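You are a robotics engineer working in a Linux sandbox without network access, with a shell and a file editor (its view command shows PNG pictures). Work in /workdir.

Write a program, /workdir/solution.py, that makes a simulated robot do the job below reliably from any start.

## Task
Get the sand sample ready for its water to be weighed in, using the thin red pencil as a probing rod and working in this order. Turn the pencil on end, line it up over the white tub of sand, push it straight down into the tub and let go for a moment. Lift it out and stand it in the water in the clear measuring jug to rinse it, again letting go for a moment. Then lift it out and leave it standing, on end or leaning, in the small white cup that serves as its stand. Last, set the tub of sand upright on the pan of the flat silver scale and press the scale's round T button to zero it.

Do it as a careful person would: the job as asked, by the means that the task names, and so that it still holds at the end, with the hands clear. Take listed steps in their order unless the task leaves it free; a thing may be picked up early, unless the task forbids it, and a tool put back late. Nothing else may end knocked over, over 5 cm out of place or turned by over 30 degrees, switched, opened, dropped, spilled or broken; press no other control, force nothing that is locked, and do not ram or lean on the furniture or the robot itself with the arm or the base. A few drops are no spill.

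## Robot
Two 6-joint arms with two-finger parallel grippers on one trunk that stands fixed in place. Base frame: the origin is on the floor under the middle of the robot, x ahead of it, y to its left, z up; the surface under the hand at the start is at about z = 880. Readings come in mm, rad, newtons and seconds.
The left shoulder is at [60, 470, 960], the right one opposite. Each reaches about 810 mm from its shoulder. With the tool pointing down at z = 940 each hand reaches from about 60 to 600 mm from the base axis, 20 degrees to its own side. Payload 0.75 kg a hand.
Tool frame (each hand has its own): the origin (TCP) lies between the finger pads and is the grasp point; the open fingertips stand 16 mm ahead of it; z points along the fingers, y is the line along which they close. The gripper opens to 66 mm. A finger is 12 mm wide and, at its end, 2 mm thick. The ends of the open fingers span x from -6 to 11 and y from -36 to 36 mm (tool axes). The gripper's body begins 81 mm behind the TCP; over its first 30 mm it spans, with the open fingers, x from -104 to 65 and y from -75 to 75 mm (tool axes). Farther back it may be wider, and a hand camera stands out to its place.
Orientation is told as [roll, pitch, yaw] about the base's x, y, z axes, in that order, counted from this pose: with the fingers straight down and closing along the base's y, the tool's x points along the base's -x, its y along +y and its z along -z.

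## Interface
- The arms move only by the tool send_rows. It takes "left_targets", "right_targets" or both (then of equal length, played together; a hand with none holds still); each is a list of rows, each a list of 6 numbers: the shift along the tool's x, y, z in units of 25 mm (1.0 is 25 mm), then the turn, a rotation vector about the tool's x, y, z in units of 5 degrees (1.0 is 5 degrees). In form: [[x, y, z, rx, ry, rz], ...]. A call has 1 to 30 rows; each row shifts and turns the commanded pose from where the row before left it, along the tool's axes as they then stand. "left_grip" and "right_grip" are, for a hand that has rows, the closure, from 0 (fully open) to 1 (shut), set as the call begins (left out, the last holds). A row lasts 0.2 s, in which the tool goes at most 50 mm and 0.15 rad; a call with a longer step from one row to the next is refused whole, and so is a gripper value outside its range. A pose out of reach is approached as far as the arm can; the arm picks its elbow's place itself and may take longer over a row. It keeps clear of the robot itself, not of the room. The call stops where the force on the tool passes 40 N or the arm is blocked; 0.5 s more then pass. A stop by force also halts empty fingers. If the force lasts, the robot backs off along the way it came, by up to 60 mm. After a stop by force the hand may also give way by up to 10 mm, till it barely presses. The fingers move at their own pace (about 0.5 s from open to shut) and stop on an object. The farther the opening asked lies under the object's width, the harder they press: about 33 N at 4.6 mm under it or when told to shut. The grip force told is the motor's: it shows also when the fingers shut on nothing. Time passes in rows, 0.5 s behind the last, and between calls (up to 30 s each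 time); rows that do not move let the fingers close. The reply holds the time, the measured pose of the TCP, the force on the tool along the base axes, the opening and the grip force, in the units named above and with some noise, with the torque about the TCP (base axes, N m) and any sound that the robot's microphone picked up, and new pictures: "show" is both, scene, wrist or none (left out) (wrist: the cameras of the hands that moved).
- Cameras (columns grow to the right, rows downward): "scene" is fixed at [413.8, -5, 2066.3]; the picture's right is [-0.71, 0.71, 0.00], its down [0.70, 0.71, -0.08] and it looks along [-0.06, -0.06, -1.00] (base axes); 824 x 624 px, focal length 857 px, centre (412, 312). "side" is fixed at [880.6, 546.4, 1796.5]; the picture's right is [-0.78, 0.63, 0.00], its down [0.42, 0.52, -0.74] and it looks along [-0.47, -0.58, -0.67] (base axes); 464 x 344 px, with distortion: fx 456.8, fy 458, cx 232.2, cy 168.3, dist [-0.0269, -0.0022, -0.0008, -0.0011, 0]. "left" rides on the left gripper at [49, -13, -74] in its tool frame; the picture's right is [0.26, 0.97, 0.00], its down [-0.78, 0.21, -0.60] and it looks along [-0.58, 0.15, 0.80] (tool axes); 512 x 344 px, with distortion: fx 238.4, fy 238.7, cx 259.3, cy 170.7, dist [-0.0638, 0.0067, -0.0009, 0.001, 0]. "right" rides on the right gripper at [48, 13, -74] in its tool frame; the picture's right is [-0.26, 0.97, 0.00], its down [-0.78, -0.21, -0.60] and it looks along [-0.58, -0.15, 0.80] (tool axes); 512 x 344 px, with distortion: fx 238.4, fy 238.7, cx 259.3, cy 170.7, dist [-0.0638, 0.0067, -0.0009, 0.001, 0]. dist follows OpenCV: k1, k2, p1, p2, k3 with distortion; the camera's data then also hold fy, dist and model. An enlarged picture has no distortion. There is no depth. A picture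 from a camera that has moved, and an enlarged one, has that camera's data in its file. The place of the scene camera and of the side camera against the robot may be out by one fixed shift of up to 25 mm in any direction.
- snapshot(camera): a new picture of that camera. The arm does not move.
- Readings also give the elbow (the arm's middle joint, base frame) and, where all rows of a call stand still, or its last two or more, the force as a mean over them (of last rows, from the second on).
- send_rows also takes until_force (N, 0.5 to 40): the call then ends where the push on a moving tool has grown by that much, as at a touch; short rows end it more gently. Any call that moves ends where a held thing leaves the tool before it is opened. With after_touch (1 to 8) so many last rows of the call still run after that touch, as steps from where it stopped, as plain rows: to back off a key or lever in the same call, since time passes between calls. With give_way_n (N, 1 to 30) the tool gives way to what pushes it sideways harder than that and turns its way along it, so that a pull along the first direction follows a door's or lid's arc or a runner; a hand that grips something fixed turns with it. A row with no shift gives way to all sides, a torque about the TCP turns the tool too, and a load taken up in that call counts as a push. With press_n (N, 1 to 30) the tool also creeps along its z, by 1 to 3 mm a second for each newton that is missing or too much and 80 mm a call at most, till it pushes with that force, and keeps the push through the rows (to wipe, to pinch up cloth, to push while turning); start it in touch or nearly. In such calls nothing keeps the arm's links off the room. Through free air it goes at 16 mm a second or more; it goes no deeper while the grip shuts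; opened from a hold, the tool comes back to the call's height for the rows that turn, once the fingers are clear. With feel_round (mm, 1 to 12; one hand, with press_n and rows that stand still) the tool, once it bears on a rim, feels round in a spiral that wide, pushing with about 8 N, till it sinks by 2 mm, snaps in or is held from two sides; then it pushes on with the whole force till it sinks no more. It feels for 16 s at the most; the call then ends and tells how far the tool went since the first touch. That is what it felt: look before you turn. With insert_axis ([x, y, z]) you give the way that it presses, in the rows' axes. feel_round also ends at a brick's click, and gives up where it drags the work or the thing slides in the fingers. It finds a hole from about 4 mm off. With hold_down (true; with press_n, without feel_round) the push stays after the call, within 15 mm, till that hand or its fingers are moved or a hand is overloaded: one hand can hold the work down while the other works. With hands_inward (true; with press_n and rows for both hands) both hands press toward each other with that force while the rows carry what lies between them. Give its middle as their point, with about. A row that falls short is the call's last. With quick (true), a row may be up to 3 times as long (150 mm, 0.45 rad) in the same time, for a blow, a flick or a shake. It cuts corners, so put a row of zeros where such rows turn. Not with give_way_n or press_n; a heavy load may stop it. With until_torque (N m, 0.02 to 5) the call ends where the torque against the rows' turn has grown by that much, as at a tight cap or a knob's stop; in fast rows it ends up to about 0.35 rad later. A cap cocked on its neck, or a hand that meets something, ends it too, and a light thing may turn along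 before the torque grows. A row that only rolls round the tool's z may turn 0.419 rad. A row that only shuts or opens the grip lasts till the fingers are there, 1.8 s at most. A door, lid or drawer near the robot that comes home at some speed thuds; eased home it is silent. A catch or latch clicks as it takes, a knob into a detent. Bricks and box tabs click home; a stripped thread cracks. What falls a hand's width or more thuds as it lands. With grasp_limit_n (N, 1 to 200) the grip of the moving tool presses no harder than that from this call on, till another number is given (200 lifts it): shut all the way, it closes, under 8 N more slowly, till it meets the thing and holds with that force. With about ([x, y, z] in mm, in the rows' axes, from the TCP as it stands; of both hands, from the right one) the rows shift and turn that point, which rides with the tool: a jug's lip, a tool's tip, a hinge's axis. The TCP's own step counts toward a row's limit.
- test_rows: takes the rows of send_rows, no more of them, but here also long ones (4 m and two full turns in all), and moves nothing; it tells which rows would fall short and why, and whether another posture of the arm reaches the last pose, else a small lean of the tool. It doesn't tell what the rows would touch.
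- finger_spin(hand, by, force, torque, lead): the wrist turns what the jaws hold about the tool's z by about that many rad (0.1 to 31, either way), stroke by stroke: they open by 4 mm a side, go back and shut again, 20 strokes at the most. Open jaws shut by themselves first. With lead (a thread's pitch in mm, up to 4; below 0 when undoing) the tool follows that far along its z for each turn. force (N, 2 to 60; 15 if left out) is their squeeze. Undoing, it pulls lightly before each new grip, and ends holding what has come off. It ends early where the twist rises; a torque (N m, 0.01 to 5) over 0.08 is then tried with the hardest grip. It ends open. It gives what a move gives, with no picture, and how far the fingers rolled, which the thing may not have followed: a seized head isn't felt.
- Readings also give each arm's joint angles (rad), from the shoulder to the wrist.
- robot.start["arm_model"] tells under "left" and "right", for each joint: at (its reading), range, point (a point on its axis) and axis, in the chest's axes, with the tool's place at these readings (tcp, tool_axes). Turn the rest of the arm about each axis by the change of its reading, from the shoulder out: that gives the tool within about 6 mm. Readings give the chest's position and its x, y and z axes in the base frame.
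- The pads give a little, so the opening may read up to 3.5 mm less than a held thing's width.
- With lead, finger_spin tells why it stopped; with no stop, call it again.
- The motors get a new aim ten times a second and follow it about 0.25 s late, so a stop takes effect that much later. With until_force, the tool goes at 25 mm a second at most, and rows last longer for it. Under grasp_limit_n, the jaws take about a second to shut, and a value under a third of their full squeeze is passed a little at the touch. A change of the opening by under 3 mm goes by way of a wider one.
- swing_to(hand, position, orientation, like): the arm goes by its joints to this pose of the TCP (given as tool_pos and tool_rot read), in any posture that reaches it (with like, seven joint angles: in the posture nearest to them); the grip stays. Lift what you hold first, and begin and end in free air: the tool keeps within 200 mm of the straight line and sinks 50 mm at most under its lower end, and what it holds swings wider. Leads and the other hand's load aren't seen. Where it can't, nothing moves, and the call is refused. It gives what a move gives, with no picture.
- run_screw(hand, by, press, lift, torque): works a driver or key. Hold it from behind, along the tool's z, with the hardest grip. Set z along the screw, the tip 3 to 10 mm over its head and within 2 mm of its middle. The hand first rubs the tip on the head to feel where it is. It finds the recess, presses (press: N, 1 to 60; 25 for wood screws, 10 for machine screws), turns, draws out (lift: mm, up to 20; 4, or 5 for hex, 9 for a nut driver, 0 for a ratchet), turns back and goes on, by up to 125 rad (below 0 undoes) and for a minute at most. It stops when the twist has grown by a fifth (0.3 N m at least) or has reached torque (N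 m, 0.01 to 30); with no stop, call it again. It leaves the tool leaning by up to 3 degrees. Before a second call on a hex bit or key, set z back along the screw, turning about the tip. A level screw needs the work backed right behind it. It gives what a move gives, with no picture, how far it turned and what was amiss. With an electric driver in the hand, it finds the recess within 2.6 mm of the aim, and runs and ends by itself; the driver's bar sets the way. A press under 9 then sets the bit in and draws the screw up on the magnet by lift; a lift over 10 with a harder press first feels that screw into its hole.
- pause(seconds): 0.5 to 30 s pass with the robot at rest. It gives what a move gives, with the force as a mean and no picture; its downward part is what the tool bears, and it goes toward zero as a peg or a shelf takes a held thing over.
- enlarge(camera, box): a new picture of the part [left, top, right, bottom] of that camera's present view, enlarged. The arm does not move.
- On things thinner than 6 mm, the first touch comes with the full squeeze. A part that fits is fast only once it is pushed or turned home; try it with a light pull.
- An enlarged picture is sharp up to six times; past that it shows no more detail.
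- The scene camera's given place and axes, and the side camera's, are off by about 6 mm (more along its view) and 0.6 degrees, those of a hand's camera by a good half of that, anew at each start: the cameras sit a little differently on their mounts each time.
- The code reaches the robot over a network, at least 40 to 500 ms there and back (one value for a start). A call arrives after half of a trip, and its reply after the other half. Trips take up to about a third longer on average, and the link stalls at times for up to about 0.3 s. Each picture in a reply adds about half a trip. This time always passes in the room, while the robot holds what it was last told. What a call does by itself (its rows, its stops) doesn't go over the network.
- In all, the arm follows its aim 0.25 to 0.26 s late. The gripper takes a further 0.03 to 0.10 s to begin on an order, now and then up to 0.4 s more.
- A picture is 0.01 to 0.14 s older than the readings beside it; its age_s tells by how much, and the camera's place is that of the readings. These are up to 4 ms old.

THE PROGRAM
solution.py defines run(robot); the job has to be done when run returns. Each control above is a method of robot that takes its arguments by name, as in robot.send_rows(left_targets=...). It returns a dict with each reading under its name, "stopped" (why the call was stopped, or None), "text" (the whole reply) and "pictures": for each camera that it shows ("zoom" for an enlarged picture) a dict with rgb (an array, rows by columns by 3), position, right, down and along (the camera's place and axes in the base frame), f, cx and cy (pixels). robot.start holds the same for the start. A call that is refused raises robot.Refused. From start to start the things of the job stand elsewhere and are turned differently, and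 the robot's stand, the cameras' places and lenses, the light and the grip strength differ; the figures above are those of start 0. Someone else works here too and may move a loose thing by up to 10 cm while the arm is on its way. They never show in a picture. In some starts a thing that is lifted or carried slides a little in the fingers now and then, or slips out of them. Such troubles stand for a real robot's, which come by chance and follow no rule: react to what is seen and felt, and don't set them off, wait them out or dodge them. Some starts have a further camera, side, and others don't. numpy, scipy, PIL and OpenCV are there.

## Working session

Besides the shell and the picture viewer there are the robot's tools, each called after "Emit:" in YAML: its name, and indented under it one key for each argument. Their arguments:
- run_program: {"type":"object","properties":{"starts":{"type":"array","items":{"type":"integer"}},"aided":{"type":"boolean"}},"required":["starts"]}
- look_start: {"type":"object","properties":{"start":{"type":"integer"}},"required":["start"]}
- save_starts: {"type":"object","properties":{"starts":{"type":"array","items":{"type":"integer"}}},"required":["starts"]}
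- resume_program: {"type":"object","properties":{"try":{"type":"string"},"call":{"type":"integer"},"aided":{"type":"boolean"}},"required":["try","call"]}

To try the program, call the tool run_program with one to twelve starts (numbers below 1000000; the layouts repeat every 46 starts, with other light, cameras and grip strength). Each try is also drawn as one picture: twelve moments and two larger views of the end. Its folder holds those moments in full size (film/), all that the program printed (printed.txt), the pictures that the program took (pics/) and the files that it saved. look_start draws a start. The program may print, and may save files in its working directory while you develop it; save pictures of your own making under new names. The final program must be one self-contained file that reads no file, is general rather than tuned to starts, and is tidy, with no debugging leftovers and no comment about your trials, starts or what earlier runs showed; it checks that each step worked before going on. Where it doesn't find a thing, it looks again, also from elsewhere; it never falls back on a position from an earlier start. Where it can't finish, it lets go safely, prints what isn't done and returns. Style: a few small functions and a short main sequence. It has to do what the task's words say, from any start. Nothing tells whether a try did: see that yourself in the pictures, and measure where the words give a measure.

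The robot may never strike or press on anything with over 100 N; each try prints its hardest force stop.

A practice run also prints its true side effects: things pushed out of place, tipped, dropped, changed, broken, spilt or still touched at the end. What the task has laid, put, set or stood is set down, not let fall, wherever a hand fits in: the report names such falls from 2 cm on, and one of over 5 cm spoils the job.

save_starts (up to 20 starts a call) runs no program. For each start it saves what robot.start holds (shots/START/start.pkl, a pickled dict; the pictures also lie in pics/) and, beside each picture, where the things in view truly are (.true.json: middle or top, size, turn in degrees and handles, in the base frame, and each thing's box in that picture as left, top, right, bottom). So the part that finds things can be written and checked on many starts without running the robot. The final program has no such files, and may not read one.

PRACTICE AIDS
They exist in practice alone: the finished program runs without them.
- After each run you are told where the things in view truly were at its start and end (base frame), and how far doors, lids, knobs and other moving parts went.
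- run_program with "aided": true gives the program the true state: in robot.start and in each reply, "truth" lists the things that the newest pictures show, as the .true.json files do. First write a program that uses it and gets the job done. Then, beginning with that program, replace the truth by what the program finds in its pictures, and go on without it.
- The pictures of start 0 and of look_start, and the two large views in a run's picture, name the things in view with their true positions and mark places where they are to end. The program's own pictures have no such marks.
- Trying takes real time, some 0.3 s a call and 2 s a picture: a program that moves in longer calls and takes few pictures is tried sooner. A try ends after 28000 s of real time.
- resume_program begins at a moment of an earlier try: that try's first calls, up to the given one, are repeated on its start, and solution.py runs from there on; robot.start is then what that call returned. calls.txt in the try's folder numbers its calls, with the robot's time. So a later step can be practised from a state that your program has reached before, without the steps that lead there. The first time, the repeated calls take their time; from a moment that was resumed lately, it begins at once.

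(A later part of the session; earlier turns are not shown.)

```bash
cd /workdir && ls && ls src dev runs && wc -l src/*.py && cat build.sh && cat src/1_head.py src/2_vision.py
```

```text
__pycache__
build.sh
dev
pics
runs
shots
solution.py
src
start0
dev:
a.png
b.png
base.py
common.py
exp1.py
exp2.py
exp3.py
exp4.py
exp5.py
fingers.py
grid.py
l3.py
l4.py
l5.py
l6.py
lag.py
learn.py
learn2.py
loc.py
loc0.py
loc2.py
log.py
lst.py
m1.png
m2.png
mont.py
o1.py
o1a.txt
o1b.txt
o2.py
o3.py
o4.py
o5.py
o6.py
o7.py
off.npy
off3.npy
offline.py
show.py
sil.py
state.pkl
t1.py
t2.py
t3.py
tail0.py

runs:
004_start1
005_start1
005_start47
005_start93
006_start1
007_start23
007_start7
008_start1
009_start1
010_start1
011_start1
012_start1
013_start1
014_start1
015_start1
015_start47
015_start93
016_start47
017_start47
018_start47
019_start47
020_start47
021_start1
021_start2
021_start30
021_start9

src:
1_head.py
2_vision.py
2b_scene.py
3_arm.py
4_plan.py
5_job.py
  105 src/1_head.py
   83 src/2_vision.py
  237 src/2b_scene.py
  194 src/3_arm.py
  174 src/4_plan.py
  202 src/5_job.py
  995 total
#!/bin/sh
cat src/*.py "$@" > solution.py && python3 -m py_compile solution.py && wc -l solution.py
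"""Probe the sand with the pencil, rinse it, stand it in its cup, then put the tub on the scale and zero it.

Lengths are in mm, angles in degrees, poses are 4 x 4 matrices. All places are told in the overhead
camera's frame; each hand finds itself in that frame by matching the grain of the bench.
"""
import itertools
from collections import namedtuple
from contextlib import suppress
from functools import cached_property

import cv2
import numpy as np
from scipy.optimize import least_squares
from scipy.spatial.transform import Rotation

BENCH, PAN = 880.0, 898.0
PENCIL = 168.0                      # from the middle of its rounded foot to the end of the eraser
FOOT = 887.0                        # the height of that middle on the floor of a vessel
Thing = namedtuple("Thing", "name radius rim")
VESSELS = TUB, JUG, CUP = Thing("tub", 60, 965), Thing("jug", 60, 1025), Thing("cup", 33, 965)
SCALE = Thing("scale", 100, PAN)
X, Y, Z = np.eye(3)
RANDOM = np.random.default_rng(0)


class Trouble(Exception):
    """A step did not work out."""


# ---------------------------------------------------------------- geometry

def length(v):
    return np.linalg.norm(v, axis=-1)


def unit(v):
    return v / length(v)[..., None]


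def bearing(v):
    return np.degrees(np.arctan2(v[..., 1], v[..., 0]))


def move(v):
    poses = np.tile(np.eye(4), np.shape(v)[:-1] + (1, 1))
    poses[..., :3, 3] = v
    return poses


def turn(axis, angle=1.0):
    v = np.asarray(angle, float)[..., None] * axis
    poses = move(0 * v)
    poses[..., :3, :3] = Rotation.from_rotvec(v.reshape(-1, 3), degrees=True).as_matrix().reshape(v.shape + (3,))
    return poses


def origin(pose):
    return pose[..., :3, 3]


def placed(pose, points):
    """Points that are given in the pose's axes, in the outer frame."""
    return points @ np.swapaxes(pose[..., :3, :3], -1, -2) + origin(pose)[..., None, :]


def twist(a, b):
    """The rotation vector from pose a to pose b, in a's axes."""
    m = np.swapaxes(a[..., :3, :3], -1, -2) @ b[..., :3, :3]
    return Rotation.from_matrix(m.reshape(-1, 3, 3)).as_rotvec(degrees=True).reshape(m.shape[:-1])


def blend(a, b, share):
    return move(share * (origin(b) - origin(a))) @ a @ turn(twist(a, b), share)


def steps(a, b, mm, degrees):
    count = int(max(length(origin(b) - origin(a)) / mm, length(twist(a, b)) / degrees)) + 1
    return [blend(a, b, (i + 1) / count) for i in range(count)]


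def pointing(start, end, side):
    """Poses at start whose z points to end, with their x toward side."""
    z = unit(end - start)
    y = unit(np.cross(z, side))
    poses = move(start)
    poses[..., :3, :3] = np.stack([np.cross(y, z), y, z], -1)
    return poses


def tipped(poses, pivot, toward, angle):
    """The poses tilted about the pivot, so that their top goes toward a direction."""
    return move(pivot) @ turn(unit(np.cross(Z, toward)), angle) @ move(-pivot) @ poses


def search(score, start, spread, rounds=14, count=400):
    """Cross-entropy search for the values with the highest score."""
    best, cover = np.array(start, float), np.diag(np.square(spread, dtype=float))
    for _ in range(rounds):
        trials = np.vstack([best, RANDOM.multivariate_normal(best, cover, count)])
        scores = score(trials)
        leaders = trials[np.argsort(-scores)[:count // 12]]
        best, cover = leaders[0], 0.2 * cover + np.cov(leaders.T)
    return best, scores.max()


# ---------------------------------------------------------------- cameras

class View:
    """A picture with its camera."""

    def __init__(self, picture):
        self.rgb, self.dist = picture["rgb"], picture.get("dist", np.zeros(5))
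        self.focal = np.array([picture["f"], picture.get("fy", picture["f"])])
        self.centre = np.array([picture["cx"], picture["cy"]])
        self.pose = move(picture["position"])
        self.pose[:3, :3] = Rotation.from_matrix(np.array([picture[k] for k in ("right", "down", "along")]).T).as_matrix()

    def pixels(self, points):
        p = (points - origin(self.pose)) @ self.pose[:3, :3]
        x, y = np.moveaxis(p[..., :2] / np.maximum(p[..., 2:], 1), -1, 0)
        k1, k2, p1, p2, k3 = self.dist
        r = np.minimum(x * x + y * y, 3)
        gain = 1 + r * (k1 + r * (k2 + r * k3)) + 2 * p1 * y + 2 * p2 * x
        return np.stack([x * gain + p2 * r, y * gain + p1 * r], -1) * self.focal + self.centre

    @cached_property
    def edges(self):
        """The edges' direction as a doubled angle; faint edges count nearly as much as strong ones."""
        smooth = blur(np.log(self.rgb + 10.0), 0.7)
        slope = (cv2.Sobel(smooth, -1, 1, 0) + 1j * cv2.Sobel(smooth, -1, 0, 1)) / 8
        field = (slope ** 2).mean(-1) / ((abs(slope) ** 2).mean(-1) + 0.02 ** 2)
        return np.dstack([field.real, field.imag])

    @cached_property
    def redness(self):
        red, green, blue = np.moveaxis(np.float32(self.rgb), -1, 0)
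        return blur((red - 2 * green + blue) / (red + green + blue + 60), 0.7)


def sample(image, pixels):
    u = np.clip(pixels.reshape(-1, *pixels.shape[-2:]) - 0.5, -1e4, 1e4).astype(np.float32)
    values = [cv2.remap(image, u[i:i + 30000], None, cv2.INTER_LINEAR) for i in range(0, len(u), 30000)]
    return np.concatenate(values).reshape(pixels.shape[:-1] + image.shape[2:])


def blur(image, sigma):
    return cv2.GaussianBlur(np.float32(image), (0, 0), sigma)


def brightness(rgb):
    return np.log(rgb.mean(-1, dtype=np.float32) + 10)


def grid(xs, ys, z):
    return np.stack(np.broadcast_arrays(*np.meshgrid(xs, ys), z), -1).astype(float)


def strokes(corners, count):
    """Short strokes spread evenly along a line through the corners."""
    corners = np.array(corners, float)
    run = np.r_[0, np.cumsum(length(np.diff(corners, axis=0)))]
    at = (np.arange(count) + 0.5) * run[-1] / count + [[-0.5], [0.5]]
    return np.stack([np.interp(at, run, axis) for axis in corners.T], -1)


def circle(radius, z, count=36):
    return strokes(origin(turn(Z, np.arange(361)) @ move([radius, 0, z])), count)


def box(x0, x1, y0, y1, z, count):
    return strokes([[x0, y0, z], [x1, y0, z], [x1, y1, z], [x0, y1, z], [x0, y0, z]], count)


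def edge_match(views, outline, sigma):
    """A score for poses: how well the outline's strokes lie on edges of the views."""
    fields = [blur(view.edges, sigma) for view in views]

    def score(poses):
        total = 0
        for view, field in zip(views, fields):
            a, b = (view.pixels(placed(poses, ends)) for ends in outline)
            (x, y), seen = np.moveaxis(b - a, -1, 0), sample(field, (a + b) / 2)
            total += (((y * y - x * x) * seen[..., 0] - 2 * x * y * seen[..., 1]) / (x * x + y * y + 1e-9)).mean(-1)
        return total / len(views)

    return score
```

```bash
cd /workdir && cat src/2b_scene.py
```

```text
# ---------------------------------------------------------------- finding the hands

PLANE = grid(np.arange(130, 920), np.arange(-520, 560), BENCH)
FINGERTIPS = np.array([[[15.1, -40.7, -8.3], [7.9, -34.7, 17.7], [-1.6, -32.7, 17.7], [-0.6, -32.7, -2.3]],
                       [[16.1, 33.3, -8.3], [7.9, 33.3, 17.7], [-1.6, 33.3, 17.7], [-6.9, 33.3, -2.3]]])


def grain(view):
    """The fine pattern of the bench as seen from straight above, and where it is bare wood."""
    top = sample(view.rgb, view.pixels(PLANE))
    red, green, blue = np.moveaxis(top + 1.0, -1, 0)
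    bare = cv2.erode(np.float32((red > 0.95 * blue) & (red < 1.35 * green) & (green > 60)), np.ones((5, 5)))
    fine, coarse = (blur(brightness(top) * bare, sigma) / (blur(bare, sigma) + 1e-4) for sigma in (1.2, 5))
    return np.clip((fine - coarse) * bare, -0.06, 0.06), bare


def match_grain(view, known, reach, half):
    """Points of the bench where the view shows them, and where they are in the known pattern."""
    pattern, bare = grain(view)
    near = length(PLANE - origin(view.pose)) < 560
    pairs = []
    for i, j in itertools.product(*(range(70, size - 70, half) for size in bare.shape)):
        patch, around = (np.s_[i - r:i + r, j - r:j + r] for r in (half, half + reach))
        if near[i, j] and bare[patch].mean() > 0.7:
            fit = cv2.matchTemplate(known[around], pattern[patch], cv2.TM_CCOEFF_NORMED)
            _, best, _, (x, y) = cv2.minMaxLoc(fit)
            if best > 0.4 and 0 < min(x, y) and max(x, y) < 2 * reach:
                peak = [(a - c) / (a - 2 * b + c) / 2 for a, b, c in (fit[y, x - 1:x + 2], fit[y - 1:y + 2, x])]
                pairs.append([PLANE[i, j], PLANE[i, j] + [x - reach + peak[0], y - reach + peak[1], 0]])
    return np.reshape(pairs, (-1, 2, 3)).swapaxes(0, 1)


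def mount_camera(views, camera, mirror):
    """The true place of a hand's camera on the tool, from the outline of the open fingers in its views."""
    def contrast(errors):
        corners = views[0].pixels(placed(hand @ move(-errors[:, None]), FINGERTIPS * [1, mirror, 1]))
        edges = np.diff(corners, axis=2)
        out = 1.5 * mirror * edges[..., ::-1] * [[[1, -1]], [[-1, 1]]] / length(edges)[..., None]
        on = corners[:, :, :-1] + np.multiply.outer(np.linspace(0.1, 0.9, 6), edges)
        return sum(np.tanh(sample(image, on + out) - sample(image, on - out)).mean((0, 2, 3)) for image in images)

    hand, images = views[0].pose @ np.linalg.inv(camera), [blur(brightness(view.rgb), 1) for view in views]
    return move(search(contrast, np.zeros(3), [3, 3, 4], count=800)[0]) @ camera


# ---------------------------------------------------------------- finding the things

BUTTON = np.array([-105, -65, 901.])
DISPLAY = grid(np.arange(-115, -94, 0.5), np.arange(-28, 28, 0.5), PAN)
HANDLE_AND_SPOUT = np.hstack([strokes([[62, y, 1021], [90, y, 1017]], 6) for y in (-8, 8)]
                             + [strokes([[-48, y, 1025], [-72, y / 4, 1025]], 4) for y in (-37, 37)])
OUTLINES = {
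    SCALE: np.hstack([box(-132.6, 96.2, -98.7, 98.7, PAN, 40), box(-117, -93, -30, 30, PAN, 12),
                      circle(9, 0, 8) + BUTTON]),
    TUB: np.hstack([circle(59, 964), circle(51, 898, 24)]),
    CUP: np.hstack([circle(32.5, 964), circle(26, 883, 24)]),
    JUG: np.hstack([circle(59, 1025), circle(50, 932, 24), circle(41, 898, 16), circle(48, 880, 16)]),
}
# Where the pencil's red ends: a point (toward the camera, sideways, along), the way out of the red, a weight.
RED_EDGES = np.array([[0, 3.7 * side, along, 0, side, 0, 1] for side in (-1, 1)
                      for along in (*range(16, 146, 11), 162, 166)]
                     + [[3.5, 0, 10, 0, 0, -1, 2], [3.5, 0, 146, 0, 0, 1, 3], [3.5, 0, 159, 0, 0, -1, 3],
                        [-3, 0, 169, -0.5, 0, 0.9, 3]])


def fit_outline(views, thing, places, lift=0):
    """The best pose and its score, searching from the likeliest of the places (x, y, heading)."""
    def poses(v):
        return move(v * [1, 1, 0] + lift * Z) @ turn(Z, v[..., 2])

    coarse, fine = (edge_match(views, OUTLINES[thing], sigma) for sigma in (3, 1))
    ranks = np.argsort(-np.concatenate([coarse(poses(part)) for part in np.array_split(places, len(places) // 4000 + 1)]))
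    fits = [search(lambda v: fine(poses(v)), places[i], [3, 3, 3 * (thing is SCALE)], 10, 150) for i in ranks[:8]]
    values, score = max(fits, key=lambda fit: fit[1])
    return poses(values), score


def around(pose, reach):
    """Places (x, y, heading) on a grid round the pose."""
    offsets = np.arange(-reach, reach + 1, 4)
    return grid(pose[0, 3] + offsets, pose[1, 3] + offsets, bearing(pose[:3, 0])).reshape(-1, 3)


def find_mixer(view):
    """Tubes round the mixer, from the near corner of its green foot, if that is in the picture."""
    red, green, blue = np.moveaxis(np.float32(sample(view.rgb, view.pixels(PLANE + 20 * Z))), -1, 0)
    foot = PLANE[cv2.erode(np.uint8((green > 1.2 * red + 8) & (green > blue)), np.ones((9, 9))) > 0]
    foot = foot[foot[:, 1] > 100]
    return [[foot[:, 0].min() + x, foot[:, 1].min() + 120, -99, 110, BENCH, 1300] for x in (130, 260) if len(foot)]


def display(view, scale):
    return sample(brightness(view.rgb), view.pixels(placed(scale, DISPLAY)))


def pencil_match(views, ends, step):
    """How well pencils, given by their foot and a second point, fit the red in the views."""
    total = 0
    for view in views:
        poses = pointing(ends[:, 0], ends[:, 1], origin(view.pose) - ends[:, 0])
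        inside, outside = (sample(view.redness, view.pixels(placed(poses, RED_EDGES[:, :3] + way * RED_EDGES[:, 3:6])))
                           for way in (-step, step))
        total += np.tanh((inside - outside) / (0.5 * abs(inside) + 0.08)) @ RED_EDGES[:, 6]
    return total / RED_EDGES[:, 6].sum() / len(views)


def fit_pencil(views, guesses, spread, doubt=lambda ends: 0, axes=np.eye(4)):
    """The pencil's foot and a second point of it, in these axes, and the score of the fit."""
    def score(step):
        return lambda v: pencil_match(views, placed(axes, v.reshape(-1, 2, 3)), step) - doubt(v.reshape(-1, 2, 3))

    guesses = guesses.reshape(-1, 6)
    rough = [search(score(3.7), guesses[i], spread, 6) for i in np.argsort(-score(3.7)(guesses))[:5]]
    values, best = search(score(1.8), max(rough, key=lambda fit: fit[1])[0], np.minimum(spread, 2), 16)
    return values.reshape(2, 3), best


class Bench:
    """What is known of the bench: its pattern, where the things stand, and where the pencil is."""

    def __init__(self, robot):
        self.robot, self.sunk, self.things = robot, 0.0, {}
        self.pencil, self.pencil_in, self.pencil_views = None, None, []
        view = self.overview()
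        match, scale = edge_match([view], OUTLINES[SCALE], 1), self.find(SCALE, [view], [])
        error, _ = search(lambda v: match(move(v[:, :3]) @ scale @ turn(Z, v[:, 3])), np.zeros(4), [3, 3, 12, 0.5], 20)
        self.sunk = error[2]        # the scale's known size tells the camera's true height
        view.pose = move(-self.sunk * Z) @ view.pose
        self.pattern, self.mixer, self.zero = grain(view)[0], find_mixer(view), display(view, scale)

    def closeup(self, point):
        """The quarter of the overhead picture round a point or a pixel, at twice its sharpness."""
        plain = View(self.robot.start["pictures"]["scene"])
        size = np.array(plain.rgb.shape[1::-1]) // 2
        x, y = corner = np.int32(np.clip((plain.pixels(point) if len(point) == 3 else point) - size / 2, 0, size))
        view = View(self.robot.enlarge(camera="scene", box=[*corner.tolist(), *(corner + size).tolist()])["pictures"]["zoom"])
        gain = np.median((plain.rgb[y:y + size[1], x:x + size[0]] + 1.0) / (view.rgb[::2, ::2] + 1.0), (0, 1))
        view.rgb, view.pose = np.uint8(np.clip(view.rgb * gain, 0, 255)), move(-self.sunk * Z) @ view.pose
        return view

    def overview(self):
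        quarters = [[self.closeup(np.array([x, y])) for x in (0, 9999)] for y in (0, 9999)]
        view = quarters[0][0]
        view.rgb = np.vstack([np.hstack([quarter.rgb for quarter in row]) for row in quarters])
        return view

    def place(self, thing):
        return origin(self.things[thing])

    def fit(self, thing, views, places, others, lift=0):
        """The thing's best pose and its score, from those of the places where none of the others stands."""
        for other in set(others) - {thing, SCALE} if thing in VESSELS else ():
            places = places[length((places - self.place(other))[:, :2]) > 70]
        pose, score = fit_outline(views, thing, places, lift)
        if thing is JUG:
            pose = pose @ turn(Z, edge_match(views, HANDLE_AND_SPOUT, 1)(pose @ turn(Z, np.arange(360))).argmax())
        return pose, score

    def find(self, thing, views, others):
        headings = (-24, -12, 0, 12, 24) if thing is SCALE else (0,)
        places = np.vstack([grid(np.arange(200, 820, 5), np.arange(-360, 440, 5), h).reshape(-1, 3) for h in headings])
        pose, score = self.fit(thing, views, places, others)
        if score < 0.3 / len(views):
            raise Trouble(f"the {thing.name} is not to be seen")
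        if thing is TUB and length(origin(pose) - self.place(SCALE)) < SCALE.radius:
            pose, _ = self.fit(TUB, views, around(pose, 4), others, PAN - BENCH)
        return pose

    def survey(self, views):
        for count, thing in enumerate(OUTLINES):
            self.things[thing] = self.find(thing, views, list(OUTLINES)[:count])

    def check(self, thing, views):
        """Refine a thing's place from near by; it must not have been moved."""
        views, known = views + [self.closeup(self.place(thing) + thing.rim * Z)], self.things[thing]
        (pose, score), (_, elsewhere) = (self.fit(thing, views, around(known, reach), self.things, known[2, 3])
                                         for reach in (4, 120))
        if score < max(0.1, elsewhere / 1.25):
            raise Trouble(f"the {thing.name} is no longer where it was")
        self.things[thing] = pose

    def shows_zero(self):
        shown = display(self.closeup(self.place(SCALE) + PAN * Z), self.things[SCALE])
        return cv2.matchTemplate(shown, self.zero[2:-2, 2:-2], cv2.TM_CCOEFF_NORMED).max() > 0.85

    def pencil_guesses(self, view, vessel):
        """Pencils that lean on the vessel's rim or, without a vessel, lie along the red on the bench."""
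        if vessel:
            radii = np.column_stack([0.8 * np.sqrt(RANDOM.random(8000)), np.ones(8000)]) * (vessel.radius - 6)
            ends = origin(turn(Z, RANDOM.uniform(0, 360, radii.shape)) @ move(radii[..., None] * X))
            return ends + self.place(vessel) + np.outer([FOOT, vessel.rim], Z)
        top = sample(view.redness, view.pixels(PLANE + 4 * Z))
        red = PLANE[blur(top, 1) - cv2.dilate(cv2.erode(top, np.ones((13, 13))), np.ones((13, 13))) > 0.08] + 4 * Z
        a, b = RANDOM.choice(np.vstack([red, PLANE[::99, ::99].reshape(-1, 3) + 4 * Z]), (2, 20000))
        a, b = (end[abs(length(b - a) - 110) < 40] for end in (a, b))
        return placed(pointing((a + b) / 2, b, Z), np.outer([-80, 80], Z))

    def fit_resting(self, views, vessel, guesses):
        def off_rim(ends):
            return ((length((ends[:, 1] - self.place(vessel))[:, :2]) - vessel.radius + 6) / 25) ** 2 if vessel else 0

        return fit_pencil(views, guesses, [3, 3, 0] * 2, off_rim)

    def find_pencil(self, views, vessels):
        fits = {vessel: self.fit_resting(views, vessel, self.pencil_guesses(views[0], vessel)) for vessel in vessels}
        vessel = max(fits, key=lambda vessel: fits[vessel][1])
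        if fits[vessel][1] < 0.25:
            raise Trouble("the pencil is not to be seen")
        self.pencil, self.pencil_in, self.pencil_views = pointing(*fits[vessel][0], -Z), vessel, views

    def check_pencil(self, view):
        """Refine the pencil's pose by a new view from near by; it must not have been moved."""
        reach = (self.pencil_in.rim - self.pencil[2, 3]) / self.pencil[2, 2] if self.pencil_in else 160
        guesses = placed(self.pencil, np.outer([0, reach], Z)) + RANDOM.normal(size=(2000, 2, 3)) * [4, 4, 0]
        self.pencil_views = self.pencil_views + [view]
        ends, _ = self.fit_resting(self.pencil_views, self.pencil_in, guesses)
        if pencil_match([view], ends[None], 2.5)[0] < 0.2:
            raise Trouble("the pencil is no longer where it was")
        self.pencil = pointing(*ends, self.pencil[:3, 0])

    def obstacles(self, handled=(), carried=None):
        """Upright tubes (x, y, inner and outer radius, bottom, top); things not being handled get a margin."""
        tubes = list(self.mixer)
        for thing, pose in self.things.items():
            margin, (x, y, lift) = 0 if thing in handled else 4, origin(pose)
            if thing in VESSELS and thing is not carried:
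                tubes.append([x, y, thing.radius - 3 - margin, thing.radius + margin, BENCH, thing.rim + lift + margin])
            if thing is JUG:
                tubes += [[x, y, -99, 13, BENCH, 1023] for x, y, _ in placed(pose, np.outer([-60, 73, 90], X))]
            if thing is SCALE and margin:
                corners = placed(pose, grid([-75, 40], [-42, 42], 0).reshape(-1, 3))
                tubes += [[x, y, -99, 72, BENCH, PAN + 3] for x, y, _ in corners]
        if self.pencil_in not in (None, *handled):
            tubes += [[x, y, -99, 14, BENCH, z + 10] for x, y, z in placed(self.pencil, np.outer([115, 140, 165], Z))]
        return tubes
```

```bash
cd /workdir && cat src/3_arm.py src/4_plan.py
```

```text
# ---------------------------------------------------------------- arms

UPPER_ARM, FOREARM, HAND = 305.9, 300.0, 199.8
JOINT_RANGE = np.array([[-170, -170, 20, -172, 8, -172], [170, -10, 160, 172, 123, 172]])
LIKELY_ERRORS = np.array([25, 25, 8, 0.5, 0.5, 0.5, 0.6, 0.8, 0.8, 2, 1.5, 3])      # shift, turn, joint readings
PARKED = np.array([0., -105, 85, 0, 105, 0])
SIGHTINGS = np.array([[-35, -86, 67, 0, 109, -5], [-50, -90, 85, 45, 60, 110], [-15, -85, 80, -45, 65, -110]])
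OPEN, AJAR = 66, 30


def forward(q):
    """The tool's pose from the shoulder, for these joint angles."""
    q = np.moveaxis(q, -1, 0)
    wrist = turn(Z, q[0]) @ turn(Y, q[1]) @ move(UPPER_ARM * X) @ turn(Y, q[2]) @ move(FOREARM * X)
    return wrist @ turn(X, q[3]) @ turn(Y, q[4]) @ turn(X, q[5]) @ turn(Y, 90) @ move(HAND * Z)


def inverse(pose):
    v = origin(pose @ move(-HAND * Z))
    span, rise = length(v), np.degrees(np.arctan2(v[..., 2], length(v[..., :2])))
    upper, fore = (np.degrees(np.arccos(np.clip((a * a + span ** 2 - b * b) / (2 * a * span), -1, 1)))
                   for a, b in ((UPPER_ARM, FOREARM), (FOREARM, UPPER_ARM)))
    m = turn(Y, rise - fore) @ turn(Z, -bearing(v)) @ pose @ turn(Y, -90)
    wrist = np.degrees([np.arctan2(m[..., 1, 0], -m[..., 2, 0]), np.arccos(np.clip(m[..., 0, 0], -1, 1)),
                        np.arctan2(m[..., 0, 1], m[..., 0, 2])])
    return np.stack([bearing(v), -rise - upper, upper + fore, *wrist], -1)


def slack(q):
    """How far the joints are from their limits."""
    return np.minimum(q - JOINT_RANGE[0], JOINT_RANGE[1] - q).min(-1)


class Arm:
    """One arm. Its joints lag by their friction and its readings are off, and both are made up for here."""

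    def __init__(self, robot, side):
        self.robot, self.side, self.reply = robot, side, robot.start
        self.shoulder = np.add(robot.start["arm_model"][side]["point"][1], robot.start["chest position"])
        self.camera = np.linalg.inv(self.reading) @ View(robot.start["pictures"][side]).pose
        self.errors, self.sights = np.zeros(12), []
        self.hold, self.load = None, np.zeros((0, 4))      # the tool in the held thing's axes, and that thing's body
        self.restart()

    def restart(self):
        self.command, self.q, self.resting = self.reading, self.angles, self.angles
        self.way, self.trim = np.zeros(6), np.zeros(6)

    @property
    def reading(self):
        roll, pitch, yaw = np.degrees(self.reply[self.side + "_tool_rot"])
        return move(self.reply[self.side + "_tool_pos"]) @ turn(Z, yaw) @ turn(Y, pitch) @ turn(X, roll) @ turn(Y, 180)

    @property
    def angles(self):
        return inverse(move(-self.shoulder) @ self.reading)

    @property
    def width(self):
        return self.reply[self.side + "_gripper_width"]

    @property
    def pose(self):
        return self.pose_at(self.angles)

    @property
    def base(self):
        return move(self.shoulder + self.errors[:3]) @ turn(self.errors[3:6])

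    def pose_at(self, q):
        return self.base @ forward(q + self.errors[6:])

    def joints(self, pose):
        return inverse(np.linalg.inv(self.base) @ pose) - self.errors[6:]

    def send(self, path, **options):
        rows = [[*origin(np.linalg.inv(a) @ b) / 25, *twist(a, b) / 5] for a, b in zip([self.command] + path, path)]
        for first in range(0, len(rows), 30):
            options[self.side + "_targets"] = np.array(rows[first:first + 30]).tolist()
            self.reply = self.robot.send_rows(**options)
            if self.reply["stopped"]:
                self.restart()
                raise Trouble(f"the {self.side} arm stopped: {self.reply['stopped']}")
        self.command = path[-1]

    def lead(self, q):
        """How far each joint's command must lie ahead for the joint to get to q."""
        dragged = np.clip(self.resting, q - 0.09, q + 0.09)
        self.way = np.where(dragged == self.resting, self.way, np.sign(dragged - self.resting))
        self.resting = dragged
        hand = origin(forward(q) @ move(-0.7 * HAND * Z))
        lever = (length(hand[:2]) + 0.5 * UPPER_ARM * np.cos(np.radians(q[1]))) / 500
        friction, sag = np.array([[.19, .49 + .56 * lever, .4, .25, .23, .2], [0, 1.3 * lever - .37, .05, 0, .2, 0]])
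        return friction * self.way - sag + self.trim

    def follow(self, route):
        path = [self.command]
        for self.q in route:
            path += steps(path[-1], move(self.shoulder) @ forward(self.q + self.lead(self.q)), 45, 8)
        self.send(path[1:])

    def line(self, goal, mm=12):
        route = self.joints(np.array(steps(self.pose_at(self.q), goal, mm, mm / 3)))
        if slack(route).min() < -2 or abs(np.diff(route, axis=0, prepend=[self.q])).max() > 30:
            raise Trouble(f"the {self.side} arm cannot reach there")
        self.follow(route)

    def travel(self, goal, obstacles):
        """Swing to the goal's joint angles, by the shortest of many bent routes that keeps clear."""
        if abs(goal - self.q).max() < 0.1:
            return
        share = np.linspace(0, 1, int(abs(goal - self.q).max() / 6) + 6)[1:, None]
        bends = RANDOM.normal(size=(120, 1, 6)) * [8, 12, 12, 8, 12, 8] * np.linspace(0, 2, 120)[:, None, None]
        routes = self.q + share * (goal - self.q) + np.sin(share * np.pi) * bends
        gaps = clearance(self.pose_at(routes), np.vstack([hand_body(self.width), self.load]), obstacles)
        cost = (np.maximum(30 - gaps, 0) ** 2).mean(1) + length(bends[:, 0]) + 1e3 * (slack(routes).min(1) < -2)
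        self.follow(routes[cost.argmin()])

    def settle(self, within=1.5):
        """Take out what error is left, in free air."""
        for _ in range(4):
            if length(origin(self.pose_at(self.q)) - origin(self.pose)) < within:
                break
            self.resting, error = self.angles, self.q - self.angles
            self.trim = np.clip(self.trim + 0.8 * error * (abs(error) > 0.06), -2, 2)
            self.follow([self.q])

    def ease(self):
        """Stop pressing on whatever the hand has met."""
        self.resting, self.way = self.angles, np.zeros(6)
        self.follow([self.angles])

    def grip(self, width, seconds=0.8):
        self.send([self.command] * round(seconds / 0.2), **{self.side + "_grip": 1 - width / OPEN})

    def take(self, thing, body, thickness):
        """Shut the fingers on a thing that has this pose and this body in its own axes."""
        self.grip(0)
        if not 1 < self.width < thickness:
            raise Trouble(f"the {self.side} hand shut to {self.width} mm")
        self.carry(np.linalg.inv(thing) @ self.pose, body)

    def carry(self, hold, body):
        self.hold, self.load = hold, held(hold, body)

    def let_go(self, width=OPEN):
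        self.hold, self.load = None, np.zeros((0, 4))
        self.grip(width, 0.6)

    def shot(self):
        self.send([self.command] * 2, show="wrist")
        return View(self.reply["pictures"][self.side]), self.angles

    def learn(self, bench, view, angles):
        """Fit the arm's errors to where this view, and those before it, show the pattern of the bench."""
        def misses(errors, scale):
            self.errors = errors
            seen = unit(placed(np.linalg.inv(self.pose_at(qs) @ self.camera), points))
            pixels = view.focal[0] * (seen - rays)
            damped = pixels / (1 + (length(pixels)[..., None] / scale) ** 2) ** 0.4
            return np.r_[(damped * 0.7 ** np.arange(len(qs)).clip(0, 3)[:, None, None]).ravel(), errors / LIKELY_ERRORS]

        earlier = self.sights
        for reach, half, scale in ((44, 24, 6), (12, 20, 2), (5, 16, 1)):
            view.pose = self.pose_at(angles) @ self.camera
            shown, known = match_grain(view, bench.pattern, reach, half)
            if len(known) > 25:
                some = np.linspace(0, len(known) - 1, 80).astype(int)
                self.sights = [(angles, unit(placed(np.linalg.inv(view.pose), shown[some])), known[some])] + earlier
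                qs, rays, points = map(np.array, zip(*self.sights))
                self.errors = least_squares(misses, self.errors, x_scale=LIKELY_ERRORS, args=[scale], max_nfev=15).x
        view.pose = self.pose_at(angles) @ self.camera
        return view

    def look(self, bench):
        return self.learn(bench, *self.shot())

    def sightings(self, bench):
        """Pictures of the bench from high up, in three postures."""
        mirror, shots = np.sign(self.shoulder[1]), []
        for q in SIGHTINGS * [mirror, 1, 1, mirror, 1, mirror]:
            self.travel(q, bench.obstacles())
            shots.append(self.shot())
        self.travel(PARKED, bench.obstacles())
        return shots

    def calibrate(self, bench):
        """Find the camera on the hand by the open fingers, and the hand in the room by the bench."""
        shots = self.sightings(bench)
        self.camera = mount_camera([view for view, _ in shots], self.camera, np.sign(self.shoulder[1]))
        for shot in shots:
            self.learn(bench, *shot)



# ---------------------------------------------------------------- planning

PAD, TIP = 2.5, 18                  # the fingers' middle line along the tool's x, and their end along its z
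RINSING_SIDE = np.array([60, 470, 0])
CARRY = 42                          # how high over the bench the tub is carried
SPINS = turn(Z, np.arange(0, 360, 10))
PENCIL_BODY = np.array([[0, 0, along, 4] for along in np.linspace(0, PENCIL - 4, 15)])
TUB_BODY = np.array([[*origin(spin @ move([32, 0, z])), 28] for spin in SPINS[::4] for z in (908, 940)])


def hand_body(*widths):
    """Spheres (x, y, z, radius) that fill the hand, with the fingers at each of these openings."""
    spheres = []
    for width, back in itertools.product(widths, (0, 4, 9, 16, 25, 35, 47, 61, 77)):
        half, radius = 6 + back / 3, min(1 + back / 5, 13)
        for x, side in itertools.product((radius - half, 0, half - radius), (-1, 1)):
            spheres.append([PAD + x, side * (width / 2 + radius), TIP - 1 - back, radius])
    spheres += [[x, y, -96, 20] for x in (-16, 16) for y in range(-60, 61, 24)]
    spheres += [[-72, 0, -110, 32], [-92, 0, -110, 32], [-85, 0, -130, 32], [53, -13, -89, 19], [53, 13, -89, 19]]
    return np.array(spheres + [[0, 0, z, 52] for z in (-130, -165, -200)])


def held(hold, body):
    """The spheres of a held thing in the tool's axes."""
    return np.column_stack([placed(np.linalg.inv(hold), body[:, :3]), body[:, 3]])


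def clearance(poses, body, obstacles):
    """The least gap between the body at each pose and the bench or the obstacles."""
    x, y, z = np.moveaxis(placed(poses, body[:, :3]), -1, 0).astype(np.float32)
    gap = z - (BENCH - 6)
    for middle_x, middle_y, inner, outer, low, top in np.float32(obstacles):
        radius = np.sqrt((x - middle_x) ** 2 + (y - middle_y) ** 2)
        a, b = np.maximum(inner - radius, radius - outer), np.maximum(low - z, z - top)
        gap = np.minimum(gap, np.where((a > 0) & (b > 0), np.sqrt(a * a + b * b), np.maximum(a, b)))
    return (gap - body[:, 3]).min(-1)


def path_cost(arm, path, body, obstacles, shares=(0.35, 0.7, 1)):
    """The cost of each of many paths through the given poses: infinite where it is not reached or not clear."""
    path = np.array([path[0]] + [blend(a, b, share) for a, b in zip(path, path[1:]) for share in shares])
    q = arm.joints(path)
    room = slack(q).min(0)
    fine = (room > 4) & (abs(np.diff(q, axis=0)) < 45).all((0, -1))
    gap = np.zeros(room.shape)
    gap[fine] = clearance(path[:, fine], body, obstacles).min(0)
    return np.where(gap > 1, 60 / np.maximum(room, 1) + 25 / np.clip(gap, 1, 20), np.inf)


def cheapest(options, aim):
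    """The rest of the option (cost, ...) that costs least."""
    cost, *choice = min(options, key=lambda option: option[0], default=[np.inf])
    if cost == np.inf:
        raise Trouble(f"there is no clear way to {aim}")
    return choice


def backed_off(poses):
    return move(25 * Z) @ poses @ move(-45 * Z)


def lifted_out(bench, arm, poses, hold, vessel):
    """The poses moved so that the pencil's foot hangs over the vessel; far ones are reached by leaning it."""
    if vessel is None:
        return move(110 * Z + 40 * unit(arm.shoulder - origin(poses))) @ poses
    mouth = bench.place(vessel) + (vessel.rim + 24) * Z
    return tipped(move(mouth - origin(poses @ np.linalg.inv(hold))) @ poses, mouth, arm.shoulder - mouth,
                  0 if vessel is TUB else 18)


def pencil_holds(source, target):
    """Ways to hold the pencil (the tool in its axes), each with its cost."""
    def hold(along, angle, depth, roll):
        return move(along * Z) @ turn(Y, 180 - angle) @ turn(Z, roll) @ move([-PAD, 0, -depth])

    alongs = (152, 155, 158, 143) if JUG in (source, target) else (140, 150, 128, 116)
    angles, best = ((30, 45, 60, 75, 15), 40) if source else ((78, 90, 65, 102, 114), 78)
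    for (rank, along), angle, roll in itertools.product(enumerate(alongs), angles, (180, 0)):
        depth = 11 if source else TIP - 4 + 5 / abs(np.tan(np.radians(angle)))
        yield hold(along, angle, depth, roll), abs(angle - best) / 20 + rank + 2 * (roll == 0)


def stand_options(bench, arm, hold, vessel):
    """Tool poses that leave the pencil leaning toward the arm in the vessel, and their costs.

    In the jug the lean is small and clear of the spout: a flatter pencil slides down under the rim.
    """
    middle = bench.place(vessel) + FOOT * Z
    toward = bearing(RINSING_SIDE - middle) + (np.arange(-20, 21, 20) if vessel is TUB else np.arange(-80, 81, 20))
    if vessel is JUG:
        toward = toward[np.cos(np.radians(toward - bearing(bench.things[JUG][:3, 0]))) > -0.5]
    offsets = np.array({TUB: [0], JUG: [27], CUP: [0, -12]}[vessel])[:, None]
    leans = 4 if vessel is TUB else 1 + np.degrees(np.arctan2(vessel.radius - 6 - offsets, vessel.rim - FOOT))
    pencils = move(middle) @ turn(Z, toward) @ move(offsets[..., None] * X) @ turn(Y, leans)
    poses = (pencils[..., None, :, :] @ SPINS @ hold).reshape(-1, 4, 4)
    path = [backed_off(poses), poses, lifted_out(bench, arm, poses, hold, vessel)]
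    return poses, path_cost(arm, path, hand_body(6, 18, AJAR), bench.obstacles([vessel, bench.pencil_in])) + 5 * abs(poses[:, 2, 1])


def plan_pick(bench, arms, target):
    """The arm, and the tool's pose in the pencil's axes, that best serve to bring the pencil to the target."""
    source, options = bench.pencil_in, [(np.inf,)]
    for arm, (hold, cost) in itertools.product(arms, pencil_holds(source, target)):
        holds = (SPINS if source else turn(Z, [bearing(-bench.pencil[2, :2])])) @ hold
        picks = bench.pencil @ holds
        path = [backed_off(picks), picks, lifted_out(bench, arm, picks, holds, source)]
        costs = cost + path_cost(arm, path, hand_body(6, 18, AJAR), bench.obstacles([source])) + 3 * abs(picks[:, 2, 1])
        if costs.min() < min(option[0] for option in options):
            stands, standing = stand_options(bench, arm, hold, target)
            swing = abs(arm.joints(picks)[:, None] - arm.joints(stands)).max(-1) / 100
            costs = costs + (standing + swing).min(1)
            options.append((costs.min(), arm, holds[costs.argmin()]))
    return cheapest(options, f"take the pencil to the {target.name}")


def plan_stand(bench, arm, vessel):
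    poses, costs = stand_options(bench, arm, arm.hold, vessel)
    swing = abs(arm.joints(lifted_out(bench, arm, poses, arm.hold, vessel)) - arm.q).max(-1) / 30
    return cheapest(zip(costs + swing, poses), f"stand the pencil in the {vessel.name}")[0]


def plan_watch(bench, arm, point):
    """Joint angles that let the arm's camera see the point from its own side."""
    home = bearing(origin(arm.pose_at(PARKED)) - point)
    sides, ranges, heights = np.reshape(np.meshgrid(range(-40, 41, 10), (300, 350, 400), (1090, 1130)), (3, -1))
    places = origin(move(point * [1, 1, 0]) @ turn(Z, home + sides) @ move(np.outer(ranges, X) + np.outer(heights, Z)))
    poses = pointing(places, point, -Z) @ turn(Y, 20)
    costs = path_cost(arm, [poses], hand_body(OPEN) + [0, 0, 0, 35], bench.obstacles()) + abs(sides) / 20 + ranges / 100
    return cheapest(zip(costs, arm.joints(poses)), "look from the side")[0]


def carry_path(poses, ends, side):
    """The way of the tub from one pose to another: up, over with a bend to one side, and down."""
    start, end = (move((CARRY - lift) * Z) @ p for p, lift in ((poses, 0), (ends, PAN - BENCH)))
    return [start, move(side * unit(np.cross(Z, origin(end) - origin(start)))) @ blend(start, end, 0.5), end]


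def wall_holds(tilt, roll):
    """Holds all round the tub's wall: the fingers lean with it, and their sunk part lies evenly on its curve."""
    along = np.sign(tilt) * 9 * np.tan(np.radians(abs(tilt) + 15))
    hold = move([0, 55, TUB.rim]) @ turn(X, -7) @ move([along, 0, abs(tilt) / 6 - 25]) @ turn(Y, 180 - tilt)
    return SPINS @ hold @ turn(Z, roll) @ move([-PAD, 0, -TIP])


def plan_tub(bench, arms):
    """The arm, its hold on the tub's wall, its pose from the pan's middle at the end, and the bend of the way."""
    options = [(np.inf,)]
    tub, pan = move(bench.place(TUB)), move(bench.place(SCALE) + (PAN - BENCH) * Z)
    for short, tilt, arm, roll in itertools.product((0, 12, 24), (0, 20, -20, 35, -35, 45, -45, 55, -55), arms, (0, 180)):
        cost, holds = short / 6 + abs(tilt) / 15 + (roll == 180), wall_holds(tilt, roll)
        finals = move(short * unit((arm.shoulder - origin(pan)) * [1, 1, 0])) @ holds
        taking, putting = (path_cost(arm, [move(45 * Z) @ poses, poses], hand_body(44), tubes) for poses, tubes in
                           ((tub @ holds, bench.obstacles([TUB])), (pan @ finals, bench.obstacles(carried=TUB))))
        i, j = np.nonzero(np.isfinite(taking[:, None] + putting) & (SPINS[:, :3, 0] @ SPINS[:, :3, 0].T > 0.49))
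        body = np.vstack([hand_body(6), held(holds[0], TUB_BODY)])
        for side in (0, -60, 60, -120, 120) if len(i) and cost < min(option[0] for option in options) else ():
            path = carry_path(tub @ holds[i], pan @ finals[j], side)
            costs = (cost + abs(side) / 100 + taking[i] + putting[j] + length(twist(path[0], path[2])) / 60
                     + path_cost(arm, path, body, bench.obstacles([SCALE], TUB), np.arange(1, 7) / 6))
            options.append((costs.min(), arm, holds[i[costs.argmin()]], finals[j[costs.argmin()]], side))
    return cheapest(options, "carry the tub to the scale")


def plan_press(bench, arms):
    """The arm, and the pose in the scale's axes that sets its shut fingertips on the button."""
    options = []
    for arm, tilt in itertools.product(arms, (10, 20, 30, 40)):
        poses = move(BUTTON) @ SPINS @ turn(Y, 180 - tilt) @ move([-PAD - 4, 0, -TIP])
        path = [move(lift * Z) @ bench.things[SCALE] @ poses for lift in (60, 0)]
        options += zip(path_cost(arm, path, hand_body(24), bench.obstacles([SCALE])) + tilt / 15, [arm] * len(poses), poses)
    return cheapest(options, "press the button")
```

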